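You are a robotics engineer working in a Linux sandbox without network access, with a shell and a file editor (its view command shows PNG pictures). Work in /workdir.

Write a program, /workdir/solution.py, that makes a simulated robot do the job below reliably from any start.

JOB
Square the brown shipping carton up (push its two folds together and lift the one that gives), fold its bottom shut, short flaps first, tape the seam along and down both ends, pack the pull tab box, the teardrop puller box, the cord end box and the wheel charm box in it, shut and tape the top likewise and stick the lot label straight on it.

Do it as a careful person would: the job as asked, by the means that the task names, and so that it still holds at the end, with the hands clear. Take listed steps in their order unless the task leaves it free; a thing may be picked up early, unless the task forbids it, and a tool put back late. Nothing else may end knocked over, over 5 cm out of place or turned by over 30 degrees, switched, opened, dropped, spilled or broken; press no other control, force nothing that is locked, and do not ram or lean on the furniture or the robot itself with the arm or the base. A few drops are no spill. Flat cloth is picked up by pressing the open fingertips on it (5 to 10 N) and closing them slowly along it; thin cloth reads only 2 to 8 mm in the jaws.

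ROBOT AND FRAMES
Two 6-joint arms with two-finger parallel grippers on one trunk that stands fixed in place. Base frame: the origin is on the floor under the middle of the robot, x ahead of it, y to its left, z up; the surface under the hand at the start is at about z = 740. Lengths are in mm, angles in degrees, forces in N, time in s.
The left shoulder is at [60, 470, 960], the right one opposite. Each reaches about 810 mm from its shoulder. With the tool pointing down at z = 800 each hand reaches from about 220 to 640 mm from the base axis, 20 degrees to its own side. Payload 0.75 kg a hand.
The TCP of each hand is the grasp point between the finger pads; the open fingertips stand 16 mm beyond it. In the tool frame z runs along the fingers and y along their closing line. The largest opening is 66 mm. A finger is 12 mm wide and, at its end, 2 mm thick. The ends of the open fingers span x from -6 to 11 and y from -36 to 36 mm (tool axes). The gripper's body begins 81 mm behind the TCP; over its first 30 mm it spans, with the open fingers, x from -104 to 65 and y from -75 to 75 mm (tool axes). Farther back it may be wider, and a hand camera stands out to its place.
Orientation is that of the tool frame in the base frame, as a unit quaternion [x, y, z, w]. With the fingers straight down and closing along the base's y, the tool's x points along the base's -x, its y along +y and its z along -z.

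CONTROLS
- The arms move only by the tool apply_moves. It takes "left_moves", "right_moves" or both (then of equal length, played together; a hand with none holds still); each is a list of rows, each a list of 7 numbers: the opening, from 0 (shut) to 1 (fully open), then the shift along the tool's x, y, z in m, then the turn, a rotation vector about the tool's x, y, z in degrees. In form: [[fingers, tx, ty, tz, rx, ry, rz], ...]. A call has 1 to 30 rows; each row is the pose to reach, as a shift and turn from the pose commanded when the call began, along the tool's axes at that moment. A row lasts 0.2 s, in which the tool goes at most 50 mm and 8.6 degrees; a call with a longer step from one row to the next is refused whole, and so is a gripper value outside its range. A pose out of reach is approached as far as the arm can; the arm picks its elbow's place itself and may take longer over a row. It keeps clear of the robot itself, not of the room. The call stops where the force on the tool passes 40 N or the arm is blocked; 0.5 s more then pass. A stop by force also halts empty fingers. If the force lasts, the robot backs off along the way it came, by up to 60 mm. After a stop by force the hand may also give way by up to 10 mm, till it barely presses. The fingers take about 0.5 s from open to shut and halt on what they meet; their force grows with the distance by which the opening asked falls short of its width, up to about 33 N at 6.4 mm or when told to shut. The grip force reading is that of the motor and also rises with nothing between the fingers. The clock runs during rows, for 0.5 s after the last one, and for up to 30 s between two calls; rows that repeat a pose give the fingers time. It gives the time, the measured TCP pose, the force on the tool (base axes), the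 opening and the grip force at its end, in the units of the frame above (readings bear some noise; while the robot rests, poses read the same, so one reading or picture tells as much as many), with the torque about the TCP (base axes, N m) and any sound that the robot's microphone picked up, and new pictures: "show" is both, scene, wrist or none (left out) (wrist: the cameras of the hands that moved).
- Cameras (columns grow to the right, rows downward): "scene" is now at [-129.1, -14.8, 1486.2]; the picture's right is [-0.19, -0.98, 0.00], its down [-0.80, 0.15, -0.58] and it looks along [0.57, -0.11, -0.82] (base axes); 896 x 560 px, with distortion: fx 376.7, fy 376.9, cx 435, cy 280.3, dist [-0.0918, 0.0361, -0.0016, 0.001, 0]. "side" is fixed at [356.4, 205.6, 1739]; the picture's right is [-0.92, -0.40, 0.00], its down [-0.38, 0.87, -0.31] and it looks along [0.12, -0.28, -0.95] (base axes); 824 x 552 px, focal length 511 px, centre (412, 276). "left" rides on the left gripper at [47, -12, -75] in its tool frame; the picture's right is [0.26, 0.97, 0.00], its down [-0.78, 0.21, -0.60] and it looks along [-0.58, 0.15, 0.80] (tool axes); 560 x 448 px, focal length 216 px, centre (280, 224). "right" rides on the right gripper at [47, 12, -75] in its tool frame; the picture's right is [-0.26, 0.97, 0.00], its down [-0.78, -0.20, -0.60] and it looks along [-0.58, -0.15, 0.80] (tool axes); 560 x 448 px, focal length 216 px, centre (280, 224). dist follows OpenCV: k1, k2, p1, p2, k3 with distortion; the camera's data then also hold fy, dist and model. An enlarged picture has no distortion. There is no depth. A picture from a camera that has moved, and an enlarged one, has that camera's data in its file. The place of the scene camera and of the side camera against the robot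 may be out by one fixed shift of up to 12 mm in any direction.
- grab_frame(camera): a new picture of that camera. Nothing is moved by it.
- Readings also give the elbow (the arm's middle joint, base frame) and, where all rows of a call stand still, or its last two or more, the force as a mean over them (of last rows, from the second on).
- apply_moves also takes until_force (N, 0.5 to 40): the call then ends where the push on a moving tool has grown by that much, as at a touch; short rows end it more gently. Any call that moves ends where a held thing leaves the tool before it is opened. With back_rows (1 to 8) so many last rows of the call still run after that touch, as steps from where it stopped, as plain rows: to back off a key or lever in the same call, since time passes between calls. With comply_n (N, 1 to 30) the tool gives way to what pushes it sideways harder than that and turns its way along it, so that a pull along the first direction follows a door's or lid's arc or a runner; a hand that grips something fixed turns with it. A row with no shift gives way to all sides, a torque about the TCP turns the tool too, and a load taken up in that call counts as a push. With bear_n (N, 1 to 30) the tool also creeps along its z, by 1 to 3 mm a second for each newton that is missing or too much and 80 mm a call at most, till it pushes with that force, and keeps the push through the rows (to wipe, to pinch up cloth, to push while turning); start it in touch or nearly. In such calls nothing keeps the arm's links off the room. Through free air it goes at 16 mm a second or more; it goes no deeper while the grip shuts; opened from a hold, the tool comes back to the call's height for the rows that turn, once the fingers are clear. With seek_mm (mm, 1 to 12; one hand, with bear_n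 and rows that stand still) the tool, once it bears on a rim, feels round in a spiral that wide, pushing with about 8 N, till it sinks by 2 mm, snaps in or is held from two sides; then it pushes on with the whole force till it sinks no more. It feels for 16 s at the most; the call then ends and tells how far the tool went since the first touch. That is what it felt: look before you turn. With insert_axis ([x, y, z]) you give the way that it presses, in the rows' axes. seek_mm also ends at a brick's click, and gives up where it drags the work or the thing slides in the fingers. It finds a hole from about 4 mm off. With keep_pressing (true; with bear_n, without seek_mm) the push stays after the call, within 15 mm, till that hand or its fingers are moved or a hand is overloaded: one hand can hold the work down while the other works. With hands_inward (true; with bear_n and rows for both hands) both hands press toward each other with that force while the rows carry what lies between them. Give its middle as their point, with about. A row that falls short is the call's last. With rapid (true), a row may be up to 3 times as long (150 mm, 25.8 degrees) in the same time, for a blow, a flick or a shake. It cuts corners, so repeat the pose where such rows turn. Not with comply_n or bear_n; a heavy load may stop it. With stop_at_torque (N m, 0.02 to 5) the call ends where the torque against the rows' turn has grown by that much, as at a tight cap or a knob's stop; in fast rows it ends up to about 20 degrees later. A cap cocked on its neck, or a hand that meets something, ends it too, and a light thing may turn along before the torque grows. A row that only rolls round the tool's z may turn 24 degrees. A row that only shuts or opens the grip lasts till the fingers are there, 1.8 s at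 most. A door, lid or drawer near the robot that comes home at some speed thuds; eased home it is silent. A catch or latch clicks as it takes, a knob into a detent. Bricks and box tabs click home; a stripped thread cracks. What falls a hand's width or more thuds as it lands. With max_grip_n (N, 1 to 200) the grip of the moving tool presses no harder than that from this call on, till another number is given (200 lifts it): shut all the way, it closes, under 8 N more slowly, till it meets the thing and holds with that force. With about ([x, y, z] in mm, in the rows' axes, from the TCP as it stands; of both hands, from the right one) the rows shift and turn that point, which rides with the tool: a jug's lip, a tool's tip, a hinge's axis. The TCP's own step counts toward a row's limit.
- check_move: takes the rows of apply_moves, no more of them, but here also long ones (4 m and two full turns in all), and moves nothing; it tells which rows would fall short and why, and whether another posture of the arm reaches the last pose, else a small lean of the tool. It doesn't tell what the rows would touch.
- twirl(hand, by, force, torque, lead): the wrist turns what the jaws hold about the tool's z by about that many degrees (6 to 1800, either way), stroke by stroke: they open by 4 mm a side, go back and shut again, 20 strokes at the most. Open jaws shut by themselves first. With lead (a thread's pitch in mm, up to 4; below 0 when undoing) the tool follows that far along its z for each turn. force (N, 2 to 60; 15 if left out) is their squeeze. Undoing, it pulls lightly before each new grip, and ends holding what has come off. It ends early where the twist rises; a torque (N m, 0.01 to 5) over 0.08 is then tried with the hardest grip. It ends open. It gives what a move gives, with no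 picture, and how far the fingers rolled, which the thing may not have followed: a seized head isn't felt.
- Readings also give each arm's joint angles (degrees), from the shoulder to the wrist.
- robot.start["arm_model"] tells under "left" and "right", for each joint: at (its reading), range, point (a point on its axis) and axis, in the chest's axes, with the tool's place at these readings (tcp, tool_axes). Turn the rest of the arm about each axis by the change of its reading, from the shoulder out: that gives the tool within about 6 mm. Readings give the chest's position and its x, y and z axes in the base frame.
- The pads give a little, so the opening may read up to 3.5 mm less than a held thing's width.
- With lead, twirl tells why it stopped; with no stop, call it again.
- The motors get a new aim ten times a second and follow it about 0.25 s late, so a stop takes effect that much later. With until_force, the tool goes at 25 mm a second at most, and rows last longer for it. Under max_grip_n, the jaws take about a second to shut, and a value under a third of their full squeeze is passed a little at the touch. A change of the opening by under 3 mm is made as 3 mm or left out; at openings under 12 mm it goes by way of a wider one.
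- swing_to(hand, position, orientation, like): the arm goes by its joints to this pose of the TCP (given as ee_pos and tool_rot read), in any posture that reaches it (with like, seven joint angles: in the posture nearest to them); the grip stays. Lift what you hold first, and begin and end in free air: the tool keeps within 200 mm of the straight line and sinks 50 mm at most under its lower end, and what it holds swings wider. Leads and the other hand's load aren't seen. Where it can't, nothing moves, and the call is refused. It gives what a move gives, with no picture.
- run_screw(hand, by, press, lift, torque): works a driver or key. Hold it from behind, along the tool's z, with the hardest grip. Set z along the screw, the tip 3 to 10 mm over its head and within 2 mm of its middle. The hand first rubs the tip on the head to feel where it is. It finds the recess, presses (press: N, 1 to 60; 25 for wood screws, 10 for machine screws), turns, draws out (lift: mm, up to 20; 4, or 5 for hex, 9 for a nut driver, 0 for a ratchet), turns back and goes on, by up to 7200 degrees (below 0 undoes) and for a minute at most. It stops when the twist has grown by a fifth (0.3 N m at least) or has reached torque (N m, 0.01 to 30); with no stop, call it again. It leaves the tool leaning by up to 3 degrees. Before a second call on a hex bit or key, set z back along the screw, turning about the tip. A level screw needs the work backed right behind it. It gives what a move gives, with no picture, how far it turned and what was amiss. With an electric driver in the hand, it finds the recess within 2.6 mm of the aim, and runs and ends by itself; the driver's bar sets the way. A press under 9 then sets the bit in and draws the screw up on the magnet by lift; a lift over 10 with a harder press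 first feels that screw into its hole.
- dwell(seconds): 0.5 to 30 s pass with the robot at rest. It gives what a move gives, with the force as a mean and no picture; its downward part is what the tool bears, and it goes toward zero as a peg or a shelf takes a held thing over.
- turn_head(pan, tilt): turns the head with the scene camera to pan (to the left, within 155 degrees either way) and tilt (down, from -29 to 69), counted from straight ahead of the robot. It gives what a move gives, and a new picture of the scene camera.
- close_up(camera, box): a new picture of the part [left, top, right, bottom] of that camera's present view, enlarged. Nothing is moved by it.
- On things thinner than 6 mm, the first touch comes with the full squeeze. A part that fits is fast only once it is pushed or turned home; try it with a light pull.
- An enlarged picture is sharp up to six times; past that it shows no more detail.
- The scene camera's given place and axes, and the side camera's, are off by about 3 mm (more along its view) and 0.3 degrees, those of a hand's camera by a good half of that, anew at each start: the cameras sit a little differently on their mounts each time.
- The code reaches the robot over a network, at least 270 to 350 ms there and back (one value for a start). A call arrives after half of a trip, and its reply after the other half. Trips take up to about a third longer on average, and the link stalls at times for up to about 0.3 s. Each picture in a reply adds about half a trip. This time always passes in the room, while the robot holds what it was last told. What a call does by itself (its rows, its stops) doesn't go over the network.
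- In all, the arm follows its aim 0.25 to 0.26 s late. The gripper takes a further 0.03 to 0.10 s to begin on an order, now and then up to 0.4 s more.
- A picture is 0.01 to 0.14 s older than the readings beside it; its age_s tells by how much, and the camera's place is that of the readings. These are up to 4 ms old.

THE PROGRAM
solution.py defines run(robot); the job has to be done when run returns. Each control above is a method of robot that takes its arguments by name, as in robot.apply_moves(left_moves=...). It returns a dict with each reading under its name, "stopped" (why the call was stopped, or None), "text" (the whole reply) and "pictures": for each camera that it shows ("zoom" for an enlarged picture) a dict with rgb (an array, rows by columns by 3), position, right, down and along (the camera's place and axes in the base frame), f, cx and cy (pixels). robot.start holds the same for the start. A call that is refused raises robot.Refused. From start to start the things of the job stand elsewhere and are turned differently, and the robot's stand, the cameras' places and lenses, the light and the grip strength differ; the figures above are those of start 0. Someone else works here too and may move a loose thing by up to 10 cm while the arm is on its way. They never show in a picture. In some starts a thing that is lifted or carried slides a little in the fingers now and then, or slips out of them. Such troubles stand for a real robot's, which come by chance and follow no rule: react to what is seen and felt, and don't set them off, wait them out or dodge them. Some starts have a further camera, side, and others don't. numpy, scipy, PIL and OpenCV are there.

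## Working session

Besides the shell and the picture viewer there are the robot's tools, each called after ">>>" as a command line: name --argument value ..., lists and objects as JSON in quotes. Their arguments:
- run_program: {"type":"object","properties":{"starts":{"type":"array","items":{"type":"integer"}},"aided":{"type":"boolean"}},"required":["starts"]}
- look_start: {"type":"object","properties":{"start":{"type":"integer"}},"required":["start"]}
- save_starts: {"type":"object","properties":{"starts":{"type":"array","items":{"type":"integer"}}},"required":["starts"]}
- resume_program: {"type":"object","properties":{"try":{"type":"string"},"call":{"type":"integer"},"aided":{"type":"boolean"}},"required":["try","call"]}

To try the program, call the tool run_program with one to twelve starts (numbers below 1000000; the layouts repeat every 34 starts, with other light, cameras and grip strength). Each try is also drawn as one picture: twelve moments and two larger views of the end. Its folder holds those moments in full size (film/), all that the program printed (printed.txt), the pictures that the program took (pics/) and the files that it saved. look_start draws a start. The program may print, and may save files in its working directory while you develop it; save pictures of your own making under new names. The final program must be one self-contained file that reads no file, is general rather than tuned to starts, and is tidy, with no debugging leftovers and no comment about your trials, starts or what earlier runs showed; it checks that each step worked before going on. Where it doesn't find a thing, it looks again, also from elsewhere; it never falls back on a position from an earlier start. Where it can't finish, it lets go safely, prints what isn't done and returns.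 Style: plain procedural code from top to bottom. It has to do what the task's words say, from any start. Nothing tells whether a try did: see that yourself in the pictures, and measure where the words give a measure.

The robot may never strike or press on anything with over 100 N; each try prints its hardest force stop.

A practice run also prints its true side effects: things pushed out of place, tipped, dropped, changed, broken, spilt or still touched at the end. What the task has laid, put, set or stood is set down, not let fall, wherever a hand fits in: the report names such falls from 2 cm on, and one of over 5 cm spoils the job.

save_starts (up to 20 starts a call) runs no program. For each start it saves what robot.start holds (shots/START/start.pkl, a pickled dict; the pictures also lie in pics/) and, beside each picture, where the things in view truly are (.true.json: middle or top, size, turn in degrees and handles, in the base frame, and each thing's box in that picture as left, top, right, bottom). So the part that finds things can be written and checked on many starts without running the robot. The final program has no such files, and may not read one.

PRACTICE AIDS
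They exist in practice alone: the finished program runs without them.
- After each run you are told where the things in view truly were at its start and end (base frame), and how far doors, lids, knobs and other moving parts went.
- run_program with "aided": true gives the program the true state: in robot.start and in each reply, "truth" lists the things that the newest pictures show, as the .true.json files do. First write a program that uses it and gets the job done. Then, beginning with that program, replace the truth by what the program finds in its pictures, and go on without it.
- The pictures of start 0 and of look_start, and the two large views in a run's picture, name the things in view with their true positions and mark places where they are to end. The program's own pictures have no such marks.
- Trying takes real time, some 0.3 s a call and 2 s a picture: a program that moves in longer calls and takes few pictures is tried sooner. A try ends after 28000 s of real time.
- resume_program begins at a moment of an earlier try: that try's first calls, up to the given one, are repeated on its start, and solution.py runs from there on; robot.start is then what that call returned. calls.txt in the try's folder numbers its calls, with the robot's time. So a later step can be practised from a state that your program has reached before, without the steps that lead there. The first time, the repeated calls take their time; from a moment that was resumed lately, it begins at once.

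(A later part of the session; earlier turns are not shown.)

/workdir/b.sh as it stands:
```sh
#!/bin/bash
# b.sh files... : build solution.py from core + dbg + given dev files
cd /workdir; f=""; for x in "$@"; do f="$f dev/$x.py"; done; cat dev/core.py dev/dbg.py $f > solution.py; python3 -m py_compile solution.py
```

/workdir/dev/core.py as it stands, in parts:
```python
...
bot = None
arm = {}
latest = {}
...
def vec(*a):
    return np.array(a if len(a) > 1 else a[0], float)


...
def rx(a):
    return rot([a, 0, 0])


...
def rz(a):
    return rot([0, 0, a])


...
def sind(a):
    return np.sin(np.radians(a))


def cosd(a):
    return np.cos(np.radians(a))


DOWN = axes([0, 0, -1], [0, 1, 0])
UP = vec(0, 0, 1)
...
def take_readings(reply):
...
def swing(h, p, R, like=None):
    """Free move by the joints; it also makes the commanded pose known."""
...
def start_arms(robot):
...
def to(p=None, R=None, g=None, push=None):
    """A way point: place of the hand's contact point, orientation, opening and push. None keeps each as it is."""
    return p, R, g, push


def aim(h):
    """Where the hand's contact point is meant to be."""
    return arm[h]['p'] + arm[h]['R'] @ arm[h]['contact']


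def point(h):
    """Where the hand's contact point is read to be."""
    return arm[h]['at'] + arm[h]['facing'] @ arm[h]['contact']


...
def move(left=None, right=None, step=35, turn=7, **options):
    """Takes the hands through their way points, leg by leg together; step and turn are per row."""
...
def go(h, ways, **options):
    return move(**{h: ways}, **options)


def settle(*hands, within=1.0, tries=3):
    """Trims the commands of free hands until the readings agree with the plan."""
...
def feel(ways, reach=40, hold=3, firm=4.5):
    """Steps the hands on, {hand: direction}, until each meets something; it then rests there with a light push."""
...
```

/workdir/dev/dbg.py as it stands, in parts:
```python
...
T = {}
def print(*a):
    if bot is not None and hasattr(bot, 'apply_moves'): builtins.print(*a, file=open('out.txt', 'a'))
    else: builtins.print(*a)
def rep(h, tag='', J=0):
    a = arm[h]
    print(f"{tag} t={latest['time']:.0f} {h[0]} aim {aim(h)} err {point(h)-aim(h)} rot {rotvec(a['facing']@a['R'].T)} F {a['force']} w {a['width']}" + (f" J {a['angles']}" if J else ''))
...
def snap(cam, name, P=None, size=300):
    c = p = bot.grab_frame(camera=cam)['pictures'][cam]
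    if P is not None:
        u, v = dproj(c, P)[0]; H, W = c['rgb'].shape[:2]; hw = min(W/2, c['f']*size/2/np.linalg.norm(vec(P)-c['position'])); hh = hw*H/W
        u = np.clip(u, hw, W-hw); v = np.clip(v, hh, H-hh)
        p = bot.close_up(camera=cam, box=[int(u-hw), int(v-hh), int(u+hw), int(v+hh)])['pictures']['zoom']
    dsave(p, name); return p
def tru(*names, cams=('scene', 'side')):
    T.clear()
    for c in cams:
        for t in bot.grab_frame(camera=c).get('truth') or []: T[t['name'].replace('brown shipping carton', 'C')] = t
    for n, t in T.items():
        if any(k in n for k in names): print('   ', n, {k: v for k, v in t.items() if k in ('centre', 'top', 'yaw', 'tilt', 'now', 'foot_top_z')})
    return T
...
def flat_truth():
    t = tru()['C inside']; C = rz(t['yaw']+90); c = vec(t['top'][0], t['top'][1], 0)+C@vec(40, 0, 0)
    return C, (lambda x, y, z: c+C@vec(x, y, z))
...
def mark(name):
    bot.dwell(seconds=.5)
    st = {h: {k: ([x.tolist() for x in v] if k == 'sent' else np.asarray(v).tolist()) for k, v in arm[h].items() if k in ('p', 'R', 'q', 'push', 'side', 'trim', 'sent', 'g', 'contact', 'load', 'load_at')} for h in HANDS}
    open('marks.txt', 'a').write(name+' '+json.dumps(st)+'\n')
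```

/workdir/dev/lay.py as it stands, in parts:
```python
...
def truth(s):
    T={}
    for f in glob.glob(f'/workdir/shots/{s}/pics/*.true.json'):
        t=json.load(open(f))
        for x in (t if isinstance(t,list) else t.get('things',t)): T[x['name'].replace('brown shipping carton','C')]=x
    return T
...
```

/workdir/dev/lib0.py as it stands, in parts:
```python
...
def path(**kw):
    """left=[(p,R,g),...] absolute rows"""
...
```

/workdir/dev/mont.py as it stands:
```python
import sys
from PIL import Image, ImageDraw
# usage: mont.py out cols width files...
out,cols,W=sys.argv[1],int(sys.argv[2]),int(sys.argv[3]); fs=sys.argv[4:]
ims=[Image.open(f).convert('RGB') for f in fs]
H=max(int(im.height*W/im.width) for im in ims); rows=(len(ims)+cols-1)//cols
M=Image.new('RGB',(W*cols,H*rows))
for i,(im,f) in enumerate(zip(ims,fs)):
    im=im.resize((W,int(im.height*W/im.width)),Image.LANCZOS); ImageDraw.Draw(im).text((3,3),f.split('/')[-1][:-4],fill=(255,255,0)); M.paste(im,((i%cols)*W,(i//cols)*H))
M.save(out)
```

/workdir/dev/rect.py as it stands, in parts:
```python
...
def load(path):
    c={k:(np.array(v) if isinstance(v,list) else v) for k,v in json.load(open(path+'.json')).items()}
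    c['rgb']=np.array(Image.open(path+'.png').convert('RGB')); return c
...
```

```bash
cd /workdir && cat dev/core.py && cat dev/dbg.py && cat dev/e7.py
```

```text
import numpy as np
import cv2
from scipy.optimize import least_squares
from scipy.spatial.transform import Rotation

HANDS = ('left', 'right')
JOINTS = [0, 1, 3, 4, 5, 6]
TABLE = 740.0

# Joint servos: stiffness (N m / rad), droop under the arm's weight (deg / N m), friction band (deg).
STIFFNESS = np.array([65, 265, 230, 10, 37, 10.0])
DROOP = np.array([0, .11, .11, .35, .15, 0])
FRICTION = np.array([.13, .25, .48, .2, .25, .24])
FRICTION_PER_LOAD = np.array([0, .055, 0, .1, .1, 0])

bot = None
arm = {}
latest = {}


class GiveUp(Exception):
    """A step could not be finished."""


# ---------------------------------------------------------------- geometry

def vec(*a):
    return np.array(a if len(a) > 1 else a[0], float)


def unit(v):
    return vec(v) / np.linalg.norm(v)


def rot(v):
    return Rotation.from_rotvec(np.radians(vec(v))).as_matrix()


def rotvec(R):
    return np.degrees(Rotation.from_matrix(R).as_rotvec())


def rx(a):
    return rot([a, 0, 0])


def ry(a):
    return rot([0, a, 0])


def rz(a):
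    return rot([0, 0, a])


def axes(z, y):
    """Tool orientation with the fingers along z and the closing line nearest to y."""
    z = unit(z)
    y = unit(vec(y) - z * (vec(y) @ z))
    return np.column_stack([np.cross(y, z), y, z])


def sind(a):
    return np.sin(np.radians(a))


def cosd(a):
    return np.cos(np.radians(a))


DOWN = axes([0, 0, -1], [0, 1, 0])
UP = vec(0, 0, 1)


# ---------------------------------------------------------------- arms

def forward(h, q):
    """Tool place, tool axes, and the joints' points and axes at these joint angles."""
    a = arm[h]
    R, t, points, lines = np.eye(3), a['chest'].copy(), [], []
    for c, u, K, angle in zip(a['points'], a['axes'], a['cross'], np.radians(q - a['zero'])):
        points.append(R @ c + t)
        lines.append(R @ u)
        Q = np.eye(3) + np.sin(angle) * K + (1 - np.cos(angle)) * K @ K
        t = t + R @ (c - Q @ c)
        R = R @ Q
    return R @ a['tcp'] + t, R @ a['tool'], vec(points), vec(lines)


def joint_step(state, p, R):
    """Joint change (deg) that takes the arm from this state toward a pose, and how far off it is."""
    p0, R0, points, lines = state
    miss = np.r_[p - p0, np.radians(rotvec(R @ R0.T)) * 200]
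    J = np.vstack([np.cross(lines, p0 - points).T, lines.T * 200])
    return np.degrees(J.T @ np.linalg.solve(J @ J.T + 30 * np.eye(6), miss)), np.linalg.norm(miss)


def inverse(h, p, R, q):
    for _ in range(25):
        step, miss = joint_step(forward(h, q), p, R)
        if miss < .1:
            break
        q = np.clip(q + step * min(1, 15 / np.abs(step).max()), *arm[h]['range'])
    return q, miss


def weight_torque(p, R, points, lines):
    torque = np.cross(lines, p - 120 * R[:, 2] - points)[:, 2] * .012
    torque[:3] += np.cross(lines, (points[2] + points[4]) / 2 - points)[:3, 2] * .01
    torque[1] += np.cross(lines[1], points[2] - points[1])[2] * .008
    return torque


def command_for(h, p, R, push):
    """The pose to command so that the soft arm gets to (p, R) and pushes there with that force."""
    a = arm[h]
    q, _ = inverse(h, p, R, a['q'])
    a['side'] = np.clip(a['side'] + (q - a['q']) / .08, -1, 1)
    a['trim'] *= np.exp(-np.abs(q - a['q']).max() / 40)
    a['q'] = q
    p0, R0, points, lines = forward(h, q)
    weight = weight_torque(p0, R0, points, lines)
    torque = np.cross(lines, p0 + R0 @ a['contact'] - points) @ push / 1000
    torque += np.cross(lines, p0 + R0 @ a['load_at'] - points)[:, 2] * a['load'] / 1000
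    lead = DROOP * weight + a['side'] * (FRICTION + FRICTION_PER_LOAD * np.abs(weight))
    p1, R1, _, _ = forward(h, q + lead + a['trim'] + np.degrees(torque / STIFFNESS))
    return p + p1 - p0, R1 @ R0.T @ R


def take_readings(reply):
    latest.clear()
    latest.update(reply)
    for h in HANDS:
        arm[h].update(at=vec(reply[h + '_ee_pos']), facing=Rotation.from_quat(reply[h + '_tool_rot']).as_matrix(),
                      angles=vec(reply[h + '_joint angles'])[JOINTS], force=vec(reply[h + '_wrist_force']),
                      width=reply[h + '_gripper_width'])
    return reply


def adopt(h):
    """Plan on from where the hand is read to be."""
    a = arm[h]
    a.update(p=a['at'].copy(), R=a['facing'].copy(), q=a['angles'].copy(), push=np.zeros(3),
             side=np.zeros(6), trim=np.zeros(6))


def swing(h, p, R, like=None):
    """Free move by the joints; it also makes the commanded pose known."""
    options = {} if like is None else {'like': [float(v) for v in np.insert(like, 2, 0)]}
    take_readings(bot.swing_to(hand=h, position=list(map(float, p)),
                               orientation=list(map(float, Rotation.from_matrix(R).as_quat())), **options))
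    adopt(h)
    arm[h].update(sent=(vec(p), R), p=vec(p), R=R)
    if latest['stopped']:
        arm[h]['sent'] = arm[h]['at'], arm[h]['facing']


def start_arms(robot):
    global bot
    bot = robot
    for h in HANDS:
        m = robot.start['arm_model'][h]
        pick = lambda key: vec([m[key][j] for j in JOINTS])
        lines = vec([unit(u) for u in pick('axis')])
        arm[h] = dict(chest=vec(robot.start['chest position']), points=pick('point'), axes=lines, zero=pick('at'),
                      cross=[np.cross(np.eye(3), u) for u in lines], range=pick('range').T, tcp=vec(m['tcp']),
                      tool=vec(m['tool_axes']).T, contact=vec(2.5, 0, 16), load=0.0, load_at=np.zeros(3),
                      g=min(1.0, robot.start[h + '_gripper_width'] / 66))
    take_readings(robot.start)


def to(p=None, R=None, g=None, push=None):
    """A way point: place of the hand's contact point, orientation, opening and push. None keeps each as it is."""
    return p, R, g, push


def aim(h):
    """Where the hand's contact point is meant to be."""
    return arm[h]['p'] + arm[h]['R'] @ arm[h]['contact']


def point(h):
    """Where the hand's contact point is read to be."""
    return arm[h]['at'] + arm[h]['facing'] @ arm[h]['contact']


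def send(rows, **options):
    """Plays rows of commanded poses, {hand: [(p, R, g)]}. False if the robot stopped on the way."""
    fine = {h: [] for h in rows}
    before = {h: arm[h]['sent'] for h in rows}
    for i in range(len(next(iter(rows.values())))):
        parts = int(max(max(np.linalg.norm(rows[h][i][0] - before[h][0]) / 48,
                            np.linalg.norm(rotvec(before[h][1].T @ rows[h][i][1])) / 8.4) for h in rows)) + 1
        for h in rows:
            (p0, R0), (p, R, g) = before[h], rows[h][i]
            fine[h] += [(p0 + (p - p0) * k / parts, R0 @ rot(rotvec(R0.T @ R) * k / parts), g) for k in range(1, parts + 1)]
            before[h] = p, R
    count = len(next(iter(fine.values())))
    for i in range(0, count, 30):
        moves = {}
        for h in fine:
            p0, R0 = arm[h]['sent']
            moves[h + '_moves'] = [list(map(float, np.r_[g, R0.T @ (p - p0) / 1000, rotvec(R0.T @ R)]))
                                   for p, R, g in fine[h][i:i + 30]]
            arm[h]['sent'] = fine[h][min(i + 30, count) - 1][:2]
        take_readings(bot.apply_moves(**moves, **options))
        if latest['stopped']:
            print('stopped:', latest['stopped'])
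            for h in HANDS:
                adopt(h)
                arm[h]['sent'] = arm[h]['at'], arm[h]['facing']
            return False
    return True


def move(left=None, right=None, step=35, turn=7, **options):
    """Takes the hands through their way points, leg by leg together; step and turn are per row."""
    ways = {h: w if isinstance(w, list) else [w] for h, w in zip(HANDS, (left, right)) if w is not None}
    rows = {h: [] for h in ways}
    for i in range(max(map(len, ways.values()))):
        legs, count = {}, 1
        for h in ways:
            a = arm[h]
            p, R, g, push = ways[h][i] if i < len(ways[h]) else to()
            shift = np.zeros(3) if p is None else vec(p) - aim(h)
            spin = np.zeros(3) if R is None else rotvec(a['R'].T @ R)
            more = np.zeros(3) if push is None else vec(push) - a['push']
            a['g'] = a['g'] if g is None else g
            legs[h] = aim(h), shift, a['R'], spin, a['push'], more
            count = max(count, np.linalg.norm(shift) / step, np.linalg.norm(spin) / turn, np.linalg.norm(more) / 4)
        count = int(np.ceil(count - 1e-6))
        for h, (p, shift, R, spin, push, more) in legs.items():
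            a = arm[h]
            for f in np.arange(1, count + 1) / count:
                a['R'] = R @ rot(spin * f)
                a['p'] = p + shift * f - a['R'] @ a['contact']
                a['push'] = push + more * f
                rows[h].append(command_for(h, a['p'], a['R'], a['push']) + (a['g'],))
    return send(rows, **options)


def go(h, ways, **options):
    return move(**{h: ways}, **options)


def settle(*hands, within=1.0, tries=3):
    """Trims the commands of free hands until the readings agree with the plan."""
    for _ in range(tries):
        off = [h for h in hands if np.linalg.norm(point(h) - aim(h)) > within]
        if not off:
            break
        for h in off:
            a = arm[h]
            p, R, points, lines = forward(h, a['angles'])
            miss, _ = joint_step((a['at'], a['facing'], points, lines), a['p'], a['R'])
            way = np.where(np.abs(miss) > .05, np.sign(miss), a['side'])
            a['trim'] += np.clip(miss * np.where(way * a['side'] > .5, 1, .4), -3, 3)
            a['side'] = way
        move(**{h: [to(), to()] for h in off})


def give(h, direction):
    """Millimetres that the hand's contact point yields per newton along a direction."""
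    p, R, points, lines = forward(h, arm[h]['q'])
    lever = np.cross(lines, p + R @ arm[h]['contact'] - points) @ direction
    return np.sum(lever ** 2 / STIFFNESS) / 1000


def feel(ways, reach=40, hold=3, firm=4.5):
    """Steps the hands on, {hand: direction}, until each meets something; it then rests there with a light push."""
    todo, gone, free = list(ways), dict.fromkeys(ways, 0), {}
    while todo and min(gone[h] for h in todo) < reach:
        steps = {h: np.clip(6 * give(h, ways[h]), 3, 8) for h in todo}
        if not move(**{h: to(aim(h) + steps[h] * ways[h]) for h in todo}, step=8):
            return False
        for h in list(todo):
            gone[h] += steps[h]
            force = -arm[h]['force'] @ ways[h]
            free[h] = min(free.get(h, 7), force) if h in free else np.clip(force, 2, 7)
            lag = (aim(h) - point(h)) @ ways[h]
            print('   lag', h, round(lag, 1), point(h), arm[h]['force'])
            if force > max(free[h], 2) + firm and lag > 0:
                todo.remove(h)
                arm[h]['p'] = arm[h]['p'] - lag * ways[h]
                arm[h]['q'] = inverse(h, arm[h]['p'], arm[h]['R'], arm[h]['q'])[0]
                arm[h]['push'] = hold * ways[h]
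    move(**{h: to() for h in ways})
    return not todo


# ---- debugging aids
import builtins, json
from PIL import Image
np.set_printoptions(precision=1, suppress=True, linewidth=200)
T = {}
def print(*a):
    if bot is not None and hasattr(bot, 'apply_moves'): builtins.print(*a, file=open('out.txt', 'a'))
    else: builtins.print(*a)
def rep(h, tag='', J=0):
    a = arm[h]
    print(f"{tag} t={latest['time']:.0f} {h[0]} aim {aim(h)} err {point(h)-aim(h)} rot {rotvec(a['facing']@a['R'].T)} F {a['force']} w {a['width']}" + (f" J {a['angles']}" if J else ''))
def dproj(c, P):
    d = np.atleast_2d(vec(P)) - c['position']; x = d@c['right']/(d@c['along']); y = d@c['down']/(d@c['along'])
    if c.get('dist') is not None:
        k1, k2, p1, p2, k3 = c['dist']; r2 = x*x+y*y; k = 1+r2*(k1+r2*(k2+r2*k3))
        x, y = x*k+2*p1*x*y+p2*(r2+2*x*x), y*k+p1*(r2+2*y*y)+2*p2*x*y
    return np.column_stack([c['cx']+c['f']*x, c['cy']+c.get('fy', c['f'])*y])
def dsave(p, name):
    Image.fromarray(p['rgb']).save(name+'.png')
    json.dump({k: (np.asarray(v).tolist()) for k, v in p.items() if k != 'rgb'}, open(name+'.json', 'w'))
def snap(cam, name, P=None, size=300):
    c = p = bot.grab_frame(camera=cam)['pictures'][cam]
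    if P is not None:
        u, v = dproj(c, P)[0]; H, W = c['rgb'].shape[:2]; hw = min(W/2, c['f']*size/2/np.linalg.norm(vec(P)-c['position'])); hh = hw*H/W
        u = np.clip(u, hw, W-hw); v = np.clip(v, hh, H-hh)
        p = bot.close_up(camera=cam, box=[int(u-hw), int(v-hh), int(u+hw), int(v+hh)])['pictures']['zoom']
    dsave(p, name); return p
def tru(*names, cams=('scene', 'side')):
    T.clear()
    for c in cams:
        for t in bot.grab_frame(camera=c).get('truth') or []: T[t['name'].replace('brown shipping carton', 'C')] = t
    for n, t in T.items():
        if any(k in n for k in names): print('   ', n, {k: v for k, v in t.items() if k in ('centre', 'top', 'yaw', 'tilt', 'now', 'foot_top_z')})
    return T
def angs(tag='', cams=('side',)):
    tru(cams=cams)
    print('  ', tag, ' '.join(f"{''.join(w[0] for w in n.split()[1:])}={t['now']:.0f}" for n, t in sorted(T.items()) if 'now' in t and abs(t['now']) > 1.5), '|', ' '.join(f"{n} {t.get('centre', t.get('top'))} y{t['yaw']} t{t.get('tilt')}" for n, t in T.items() if n in ('C', 'C inside')))
def flat_truth():
    t = tru()['C inside']; C = rz(t['yaw']+90); c = vec(t['top'][0], t['top'][1], 0)+C@vec(40, 0, 0)
    return C, (lambda x, y, z: c+C@vec(x, y, z))
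def resume(robot):
    """after resume_program: needs state.pkl content pasted in STATE"""
    start_arms(robot)
    for h in HANDS:
        adopt(h); arm[h]['sent'] = arm[h]['at'], arm[h]['facing']
        for k, v in STATE[h].items(): arm[h][k] = (vec(v[0]), vec(v[1])) if k == 'sent' else vec(v) if isinstance(v, list) else v
def mark(name):
    bot.dwell(seconds=.5)
    st = {h: {k: ([x.tolist() for x in v] if k == 'sent' else np.asarray(v).tolist()) for k, v in arm[h].items() if k in ('p', 'R', 'q', 'push', 'side', 'trim', 'sent', 'g', 'contact', 'load', 'load_at')} for h in HANDS}
    open('marks.txt', 'a').write(name+' '+json.dumps(st)+'\n')


def wall_now():
    angs()
    return T['C left wall']['now'] if 'C left wall' in T else T['C right wall']['now'] if 'C right wall' in T else 180-T['C back wall']['now']
def hook(W,f,dz,out=0,x=-30):
    K=vec(0,-110-150*cosd(f)-4*sind(f),744+150*sind(f)-4*cosd(f)+dz)
    e=np.interp(f,[2,25],[4,14]); a=max(f,54)
    return W(*(K+e*vec(0,cosd(a),-sind(a))+out*vec(0,-sind(a),-cosd(a))+[x,0,0]))
def run(robot):
    start_arms(robot)
    swing('left',[300,300,1000],DOWN); swing('right',[300,-400,1000],DOWN)
    C,W=flat_truth()
    RL=C@ry(-45)@rz(-90)@DOWN; RR=C@rx(30)@DOWN
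    arm['left']['contact']=vec(2.5,2*np.sign(-RL[2,1]),16); arm['right']['contact']=vec(2.5,-33,16)
    y=-22
    move([to(W(-142,y,820),RL,0),to(W(-142,y,770))],[to(W(-30,-275,820),RR),to(W(-30,-275,770))]); rep('left',J=1); rep('right')
    move(to(W(-142,y,755)),to(W(-30,-275,755)),step=5); rep('left'); rep('right')
    feel({'left':-UP,'right':-UP},hold=2); z={h:point(h)[2] for h in HANDS}; print(z)
    lift=6.5
    for k in range(4):
        go('left',[to(W(-142,y,z['left']+lift+6),push=[0,0,0]),to(W(-142,y,z['left']+lift+6)),to(W(-132,y,z['left']+lift))],step=4); rep('left')
        go('left',to(W(-114,y,z['left']+lift)),step=3); rep('left'); angs()
        snap('left',f'l0{k}',point('left'),60)
        go('left',to(aim('left')+C@vec(3,0,-4)),step=2); rep('left')
        feel({'left':-UP},hold=5); rep('left')
        h=point('left')[2]-z['left']; print('height',h)
        snap('left',f'l1{k}',point('left'),60)
        C,W=flat_truth()
        if 2<h<7: break
        lift+=-3 if h>7 else 1
        go('left',to(aim('left')+[0,0,10],push=[0,0,0]))
    go('left',to(push=[0,0,-9])); dz=z['right']-740
    mark('lip')
    go('right',to(hook(W,2,dz,-1),push=C@vec(-.5,1.5,0)),step=3)
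    f=2
    for top in (50,70,90,110,130,150):
        go('right',[to(hook(W,a,dz),push=C@vec(0,1,0)) for a in np.arange(f+3,top+3,5)],step=10); rep('right',top); wall_now()
        if top in(90,150): snap('scene',f's{top}',W(0,-40,790),600)
        low=max(top-70,2)
        go('right',[to(hook(W,a,dz),push=[0,0,0]) for a in np.arange(top,low-1,-4)],step=10); f=low
        print('rest',wall_now())
    bot.dwell(seconds=10); wall_now()
    snap('scene','s0',W(0,-40,790),600)
    mark('over')
```

View /workdir/start0/pics/000_scene.png

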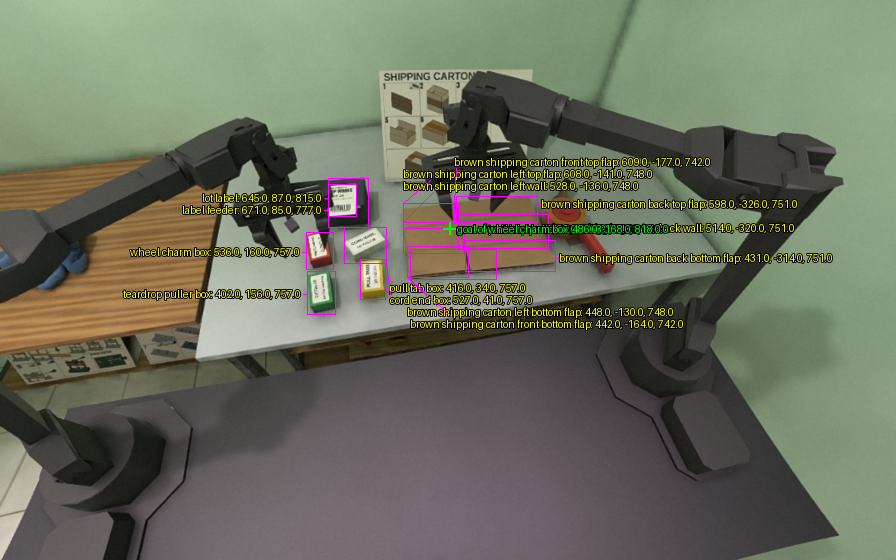

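```bash
cd /workdir && cat dev/lay.py; ls dev; ls runs; cat shots/0/pics/000_scene.true.json | python3 -c "
import json,sys
d=json.load(sys.stdin)
for t in (d if isinstance(d,list) else d.get('things',d)): print(t)
"
```

```text
import json,glob,numpy as np,cv2
def truth(s):
    T={}
    for f in glob.glob(f'/workdir/shots/{s}/pics/*.true.json'):
        t=json.load(open(f))
        for x in (t if isinstance(t,list) else t.get('things',t)): T[x['name'].replace('brown shipping carton','C')]=x
    return T
if __name__=='__main__':
    import pickle,sys
    sys.path.insert(0,'/workdir/dev'); from rect import *
    tiles=[]
    for s in range(34):
        T=truth(s); st=pickle.load(open(f'/workdir/shots/{s}/start.pkl','rb'))
        f=lambda n:'%4d %4d %4d'%(*T[n]['centre'][:2],T[n]['yaw']) if n in T else '   -    -    -'
        print(s,'C',f('C'),'|gun',f('red tape gun'),'|fd',f('label feeder'),'side' in st['pictures'])
        c=st['pictures']['scene']
        im=rect(c,A(0,0,740),A(0,-1,0),A(1,0,0),(-600,750),(150,900),s=.24,grid=100)
        cv2.putText(im,str(s),(150,20),0,.6,(255,0,0),2); tiles.append(im)
    tiles+= [tiles[0]*0]
    Image.fromarray(np.vstack([np.hstack(tiles[i:i+5]) for i in range(0,35,5)])).save('/workdir/v/a.png')
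core.py
dbg.py
e1.py
e2.py
e3.py
e4.py
e5.py
e6.py
e7.py
e8.py
fitk.py
fric.py
kin.py
lay.py
lib0.py
mont.py
off.py
rect.py
003_start4
004_start4
005_start4
006_start4
007_start4
008_start27
009_start27
010_start27
011_start27
012_start27
013_start27
014_start27
015_start29
016_start29
017_start29
017_start4
018_start29
019_start29
020_start29
021_start29
022_start29
023_start29
{'name': 'pull tab box', 'centre': [416.0, 34.0, 757.0], 'size': [90.0, 52.0, 34.0], 'yaw': -2.0, 'tilt': 0, 'foot_top_z': [740.0, 774.0], 'box': [360, 259, 385, 299]}
{'name': 'brown shipping carton inside', 'top': [486.0, -168.0, 818.0], 'size': [208.0, 138.0], 'yaw': -94.0}
{'name': 'teardrop puller box', 'centre': [402.0, 156.0, 757.0], 'size': [90.0, 52.0, 34.0], 'yaw': -176.0, 'tilt': 0, 'foot_top_z': [740.0, 774.0], 'box': [307, 271, 335, 314]}
{'name': 'cord end box', 'centre': [527.0, 41.0, 757.0], 'size': [90.0, 52.0, 34.0], 'yaw': -67.0, 'tilt': 0, 'foot_top_z': [740.0, 774.0], 'box': [344, 227, 386, 263]}
{'name': 'wheel charm box', 'centre': [536.0, 160.0, 757.0], 'size': [90.0, 52.0, 34.0], 'yaw': 7.0, 'tilt': 0, 'foot_top_z': [740.0, 774.0], 'box': [306, 232, 333, 269]}
{'name': 'lot label', 'centre': [645.0, 87.0, 815.0], 'size': [76.0, 114.0, 0.0], 'yaw': -95.0, 'tilt': 0, 'foot_top_z': [814.0, 816.0], 'box': [328, 184, 356, 216]}
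{'name': 'brown shipping carton left bottom flap', 'centre': [448.0, -130.0, 748.0], 'handles': [[417.0, -151.0, 749.0]], 'moves': 'turns', 'axis': [-0.07, -1.0, 0.03], 'pivot': [486.0, -133.0, 748.0], 'now': 0.0, 'shut_open': [90.0, 0.0], 'box': [407, 246, 468, 277]}
{'name': 'brown shipping carton front bottom flap', 'centre': [442.0, -164.0, 742.0], 'handles': [[415.0, -127.0, 742.0]], 'moves': 'turns', 'axis': [0.07, 1.0, 0.0], 'pivot': [480.0, -167.0, 742.0], 'now': 0.0, 'shut_open': [90.0, 0.0], 'box': [410, 249, 496, 279]}
{'name': 'brown shipping carton back bottom flap', 'centre': [431.0, -314.0, 751.0], 'handles': [[398.0, -347.0, 751.0]], 'moves': 'turns', 'axis': [-0.07, -1.0, 0.0], 'pivot': [469.0, -317.0, 751.0], 'now': 0.0, 'shut_open': [90.0, 0.0], 'box': [465, 240, 555, 271]}
{'name': 'brown shipping carton left wall', 'centre': [528.0, -136.0, 748.0], 'moves': 'turns', 'axis': [-1.0, 0.07, 0.0], 'pivot': [522.0, -210.0, 749.0], 'now': 2.0, 'shut_open': [90.0, 0.0], 'box': [403, 222, 464, 253]}
{'name': 'brown shipping carton back wall', 'centre': [514.0, -320.0, 751.0], 'moves': 'turns', 'axis': [-1.0, 0.07, 0.0], 'pivot': [506.0, -430.0, 749.0], 'now': 178.0, 'shut_open': [90.0, 0.0], 'box': [458, 214, 548, 248]}
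{'name': 'label feeder', 'centre': [671.0, 85.0, 777.0], 'size': [120.0, 118.0, 75.0], 'yaw': -95.0, 'tilt': 0, 'foot_top_z': [740.0, 815.0], 'box': [328, 178, 368, 227]}
{'name': 'brown shipping carton left top flap', 'centre': [608.0, -141.0, 748.0], 'handles': [[637.0, -144.0, 748.0]], 'moves': 'turns', 'axis': [0.07, 1.0, -0.03], 'pivot': [569.0, -139.0, 748.0], 'now': 0.0, 'shut_open': [90.0, 0.0], 'box': [403, 203, 458, 228]}
{'name': 'brown shipping carton front top flap', 'centre': [609.0, -177.0, 742.0], 'handles': [[639.0, -179.0, 742.0]], 'moves': 'turns', 'axis': [-0.07, -1.0, 0.0], 'pivot': [571.0, -174.0, 742.0], 'now': 0.0, 'shut_open': [90.0, 0.0], 'box': [454, 204, 459, 222]}
{'name': 'brown shipping carton back top flap', 'centre': [598.0, -326.0, 751.0], 'handles': [[628.0, -328.0, 751.0]], 'moves': 'turns', 'axis': [0.07, 1.0, 0.0], 'pivot': [560.0, -323.0, 751.0], 'now': 0.0, 'shut_open': [90.0, 0.0], 'box': [456, 196, 537, 222]}
```

```bash
cd /workdir && ls runs/00[3-7]*/ ; cat dev/e2.py; cat dev/e3.py | head -60; cat dev/e8.py | head -30
```

```text
runs/003_start4/:
calls.txt
film
film.png
pics
printed.txt
solution.py

runs/004_start4/:
calls.txt
carton.png
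feeder.png
film
film.png
gun.png
pics
poster.png
poster1.png
poster2.png
poster3.png
printed.txt
solution.py

runs/005_start4/:
calls.txt
film
film.png
g0.json
g0.png
g1.json
g1.png
g2.json
g2.png
g3.json
g3.png
pics
printed.txt
solution.py

runs/006_start4/:
calls.txt
film
film.png
h0.json
h0.png
h1.json
h1.png
h2.json
h2.png
h3.json
h3.png
pics
printed.txt
solution.py

runs/007_start4/:
a0.json
a0.png
a1.json
a1.png
a2.json
a2.png
a3.json
a3.png
a4.json
a4.png
a5.json
a5.png
a6.json
a6.png
a7.json
a7.png
calls.txt
film
film.png
pics
printed.txt
solution.py
def run(robot):
    init(robot)
    robot.turn_head(pan=-20,tilt=45)
    c=robot.grab_frame(camera='scene')['pictures']['scene']
    P=A(400,-200,1050); v=unit(P-c['position'])
    go('left',[250,400,1050])
    z=unit(np.cross(v,[1,-.3,0])); z=z if z[1]>0 else -z
    z=unit(np.cross(v,np.cross([0.2,1,-0.3],v)))
    R=frame(z,-v)
    go('right',P,R); rep('right'); snap('scene','h0',P-80*z,380); print(S['right']['mp'].tolist(),S['right']['mR'].tolist())
    R=frame(z,np.cross(z,-v))
    go('right',P,R); rep('right'); snap('scene','h1',P-80*z,380); print(S['right']['mp'].tolist(),S['right']['mR'].tolist())
    go('right',g=0); rep('right'); snap('scene','h2',P-40*z,200); print(S['right']['mp'].tolist(),S['right']['mR'].tolist())
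    snap('right','h3')
def run(robot):
    init(robot)
    G=rv([0,0,6]); o=A(430,-498,769)
    P=o+G@A(-42,-14,0); R=G@DOWN
    go('right',P+[0,0,120],R)
    T=tru('gun'); print(T['red tape gun'])
    go('right',P+[0,0,2],R,step=15); rep('right')
    snap('right','a0')
    go('right',g=0); rep('right')
    snap('right','a1')
    go('right',P+[0,0,80],step=10); rep('right'); tru('gun')
    snap('right','a2'); snap('side','a3',P,500)
    go('right',[390,-400,1000],Z(90)@DOWN); rep('right'); tru('gun')
    go('right',[420,-330,1030],frame([1,0,0],[0,-1,0]),ang=5); rep('right'); tru('gun')
    snap('right','a4'); snap('side','a5',[400,-330,950],500)
    go('right',[420,-200,1030],X(-60)@frame([1,0,0],[0,-1,0]),ang=5); rep('right'); tru('gun')
    snap('right','a6'); snap('scene','a7',[400,-250,950],500)
def run(robot):
    init(robot)
    rng=np.random.default_rng(1)
    for k in range(14):
        T={}
        for h,sg in (('left',1),('right',-1)):
            p=A(rng.uniform(300,480),sg*rng.uniform(150,380),rng.uniform(960,1060))
            R=X(-sg*rng.uniform(0,70))@Y(rng.uniform(-35,15))@Z(rng.uniform(-60,60))@DOWN
            T[h]=(p,R)
        both(T['left'],T['right'],step=40,ang=8)
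        for j in range(4):
            sc=(40,20,8,20)[j]
            both(*[(S[h]['p']+rng.normal(size=3)*sc*[.7,.5,.5],rv(rng.normal(size=3)*sc/8)@S[h]['R']) for h in('left','right')],step=(10,30,4,5)[j])
        if k%4==0:
            path(left=line('left'),right=line('right'))
    json.dump(S['model'],open('model.json','w'),default=lambda a:np.asarray(a).tolist())
```

```bash
cd /workdir && python3 dev/mont.py v/a.png 2 800 runs/005_start4/g0.png runs/005_start4/g1.png runs/005_start4/g2.png runs/005_start4/g3.png; python3 dev/mont.py v/b.png 2 800 runs/004_start4/poster1.png runs/004_start4/poster2.png runs/004_start4/poster3.png runs/007_start4/a4.png
```

```text
(no output)
```

View /workdir/v/a.png

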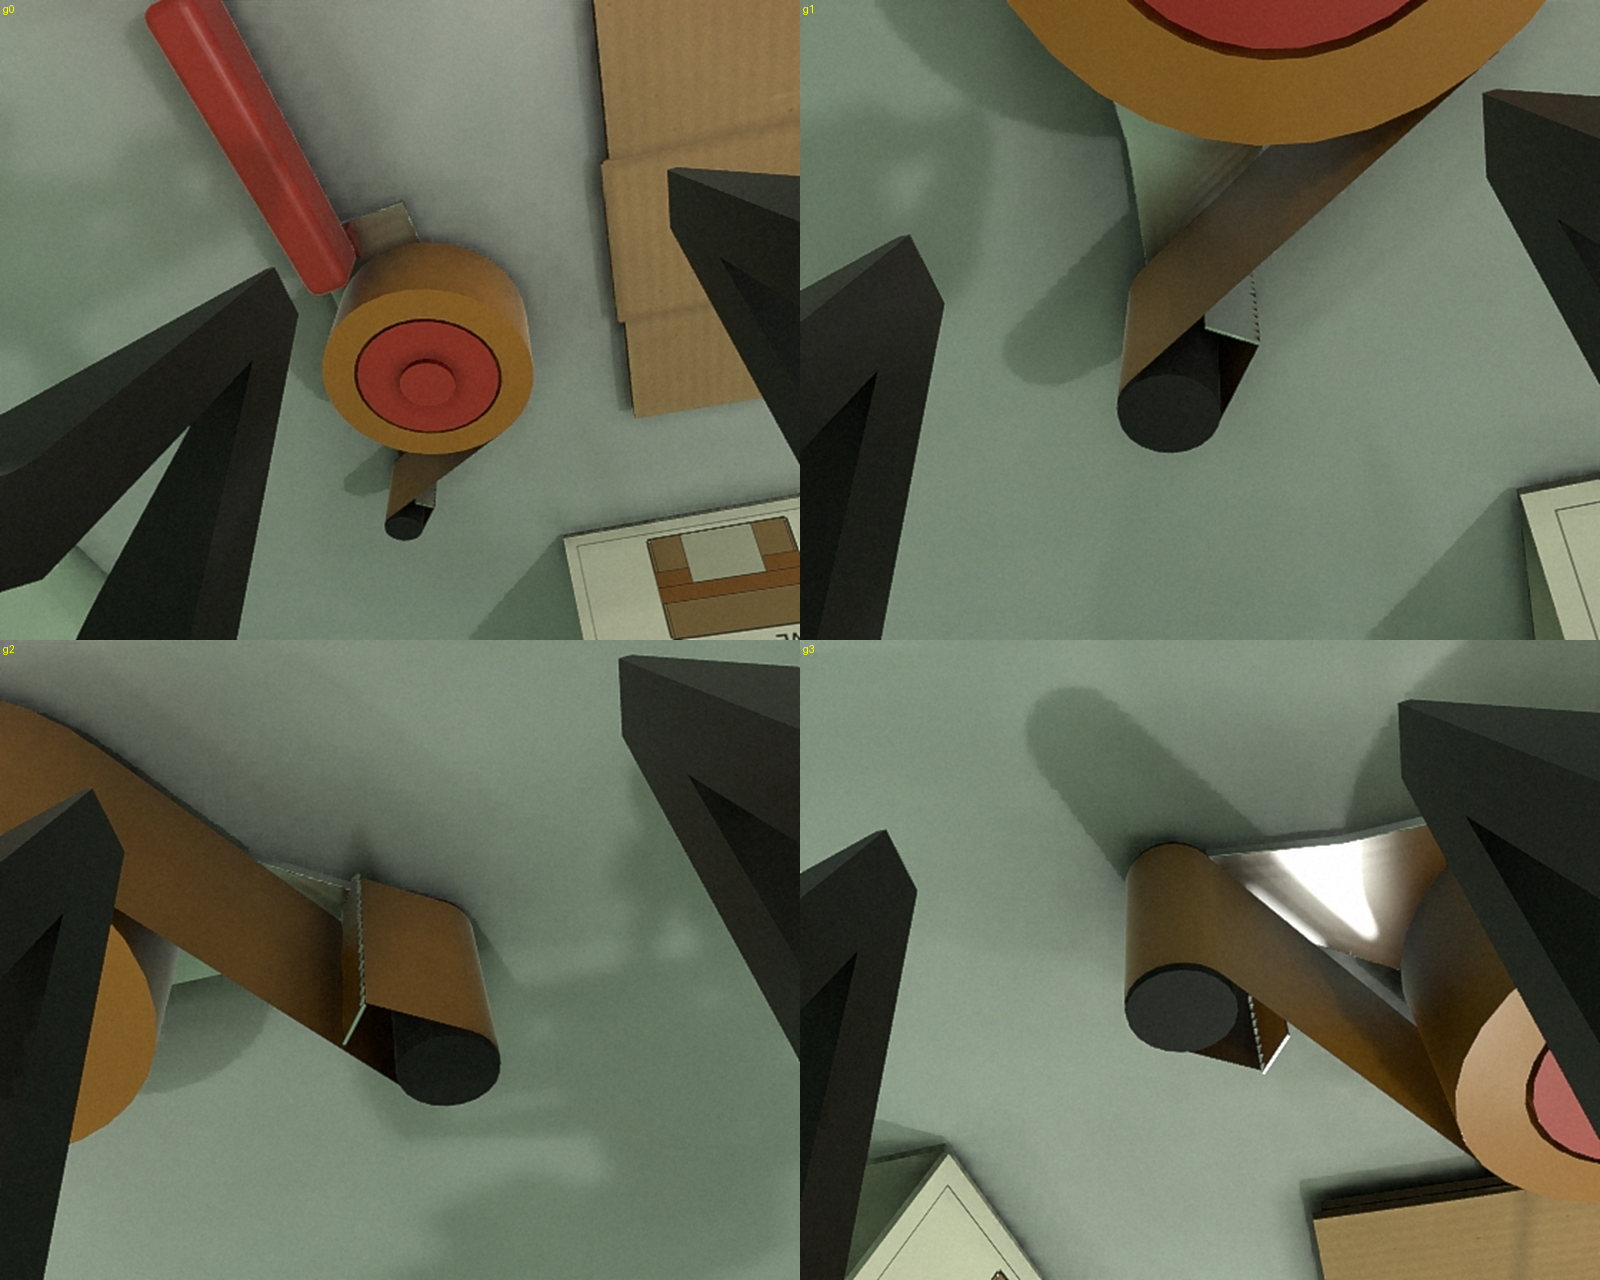

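View /workdir/v/b.png

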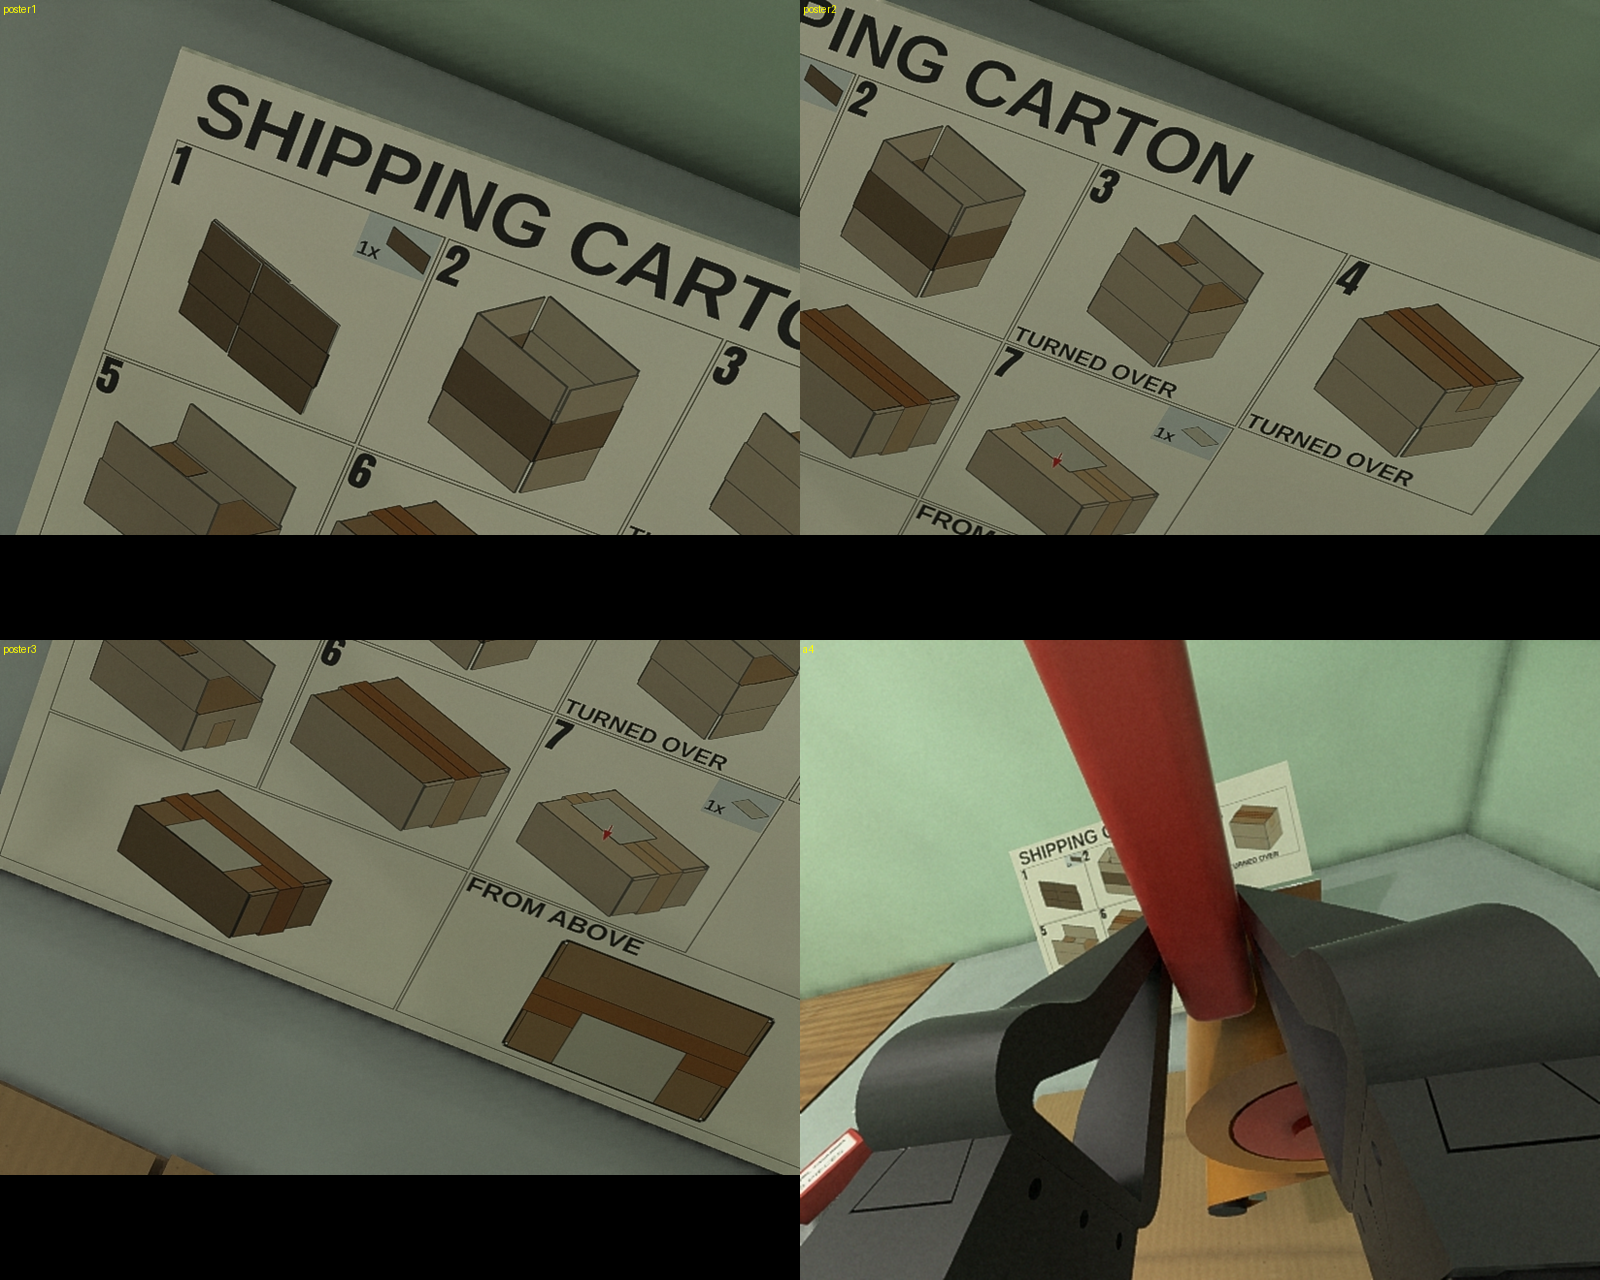

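```bash
cd /workdir && cat >> dev/dbg.py <<'E'
def others(cams=('side','scene')):
    tru(cams=cams)
    for n,t in T.items():
        if not n.startswith('C ') and not n.endswith('box') and 'label' not in n and 'leaflet' not in n: print('     ',n,{k:v for k,v in t.items() if k not in('name','box')})
E
cat > dev/e9.py <<'E'
def gunR(t,a):
    x=t*cosd(a)+UP*sind(a); y=-t*sind(a)+UP*cosd(a)
    return np.column_stack([x,y,np.cross(x,y)])
def run(robot):
    start_arms(robot)
    swing('left',[300,300,1000],DOWN); swing('right',[300,-400,1000],DOWN)
    C,W=flat_truth(); g=T['red tape gun']; print(g)
    G=rz(g['yaw']); o=vec(g['centre']); P=o+G@vec(-42,-18.3,0)
    a=arm['right']; a['contact']=vec(2.5,0,0)
    RL=C@rx(-40)@DOWN
    move([to(W(0,20,850),RL,0),to(W(0,20,765))],[to(P+[0,0,120],G@DOWN),to(P+[0,0,30])]); settle('right')
    feel({'left':-UP},hold=10)
    go('right',to(P+[0,0,-2]),step=10); settle('right'); rep('right',J=1)
    go('right',to(g=0)); rep('right'); snap('right','g0')
    a['load']=3; a['load_at']=vec(-80,20,0)
    go('right',to(P+[0,0,100]),step=15); take_readings(bot.dwell(seconds=1)); rep('right'); print(latest['right_torque']); others()
    t=C@vec(-1,0,0)
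    go('right',to([400,-400,1020],gunR(t,0)@np.eye(3) if 0 else rx(45)@G@DOWN)); rep('right',J=1)
    a['contact']=vec(-181,-32.2,-2)
    S=W(90,-180,762)
    go('right',to(S+[0,0,120],gunR(t,30))); rep('right',J=1); print(latest['right_torque']); others()
    go('right',to(S+[0,0,40],gunR(t,60))); settle('right'); rep('right',J=1); print(latest['right_torque']); others()
    snap('right','g1'); mark('above')
    for z in (20,12,6,0,-4,-8,-12):
        go('right',to(S+[0,0,z]),step=5); rep('right',z); print(latest['right_torque'])
    others(); snap('right','g2'); snap('scene','s2',S,300)
    for d in range(15,150,15):
        go('right',to(S+t*d+[0,0,-12]),step=5); rep('right',d); print(latest['right_torque'])
        if d%45==0: others(); snap('right',f'g3{d}')
    snap('scene','s3',S+t*60,300); snap('side','d3',S+t*60,300)
    mark('pulled')
    go('right',to(S+t*150+[0,0,30]),step=5); rep('right'); others(); snap('scene','s4',S+t*60,300)
    for an in range(70,161,10):
        go('right',to(S+t*150+[0,0,30+max(0,an-120)],gunR(t,an)),turn=4); rep('right',an); print(latest['right_torque'],latest.get('sound'))
        if an%30==0: others(); snap('right',f'g5{an}',point('right'),150)
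    snap('scene','s5',S+t*60,300)
    go('right',to(aim('right')+[0,0,60]),step=5); rep('right'); others(); snap('scene','s6',S+t*60,300); print(latest['text'])
E
./b.sh e9; python3 -c "
import sys; sys.path.insert(0,'dev')
from lay import truth
for s in (27,29,0,4): T=truth(s); print(s,T['red tape gun'] if 'red tape gun' in T else None, T['C inside'])"
```

```text
27 None {'name': 'brown shipping carton inside', 'top': [373.0, -127.0, 818.0], 'size': [208.0, 138.0], 'yaw': -95.0}
29 None {'name': 'brown shipping carton inside', 'top': [474.0, -34.0, 818.0], 'size': [208.0, 138.0], 'yaw': -92.0}
0 None {'name': 'brown shipping carton inside', 'top': [486.0, -168.0, 818.0], 'size': [208.0, 138.0], 'yaw': -94.0}
4 None {'name': 'brown shipping carton inside', 'top': [399.0, -120.0, 818.0], 'size': [208.0, 138.0], 'yaw': -91.0}
```

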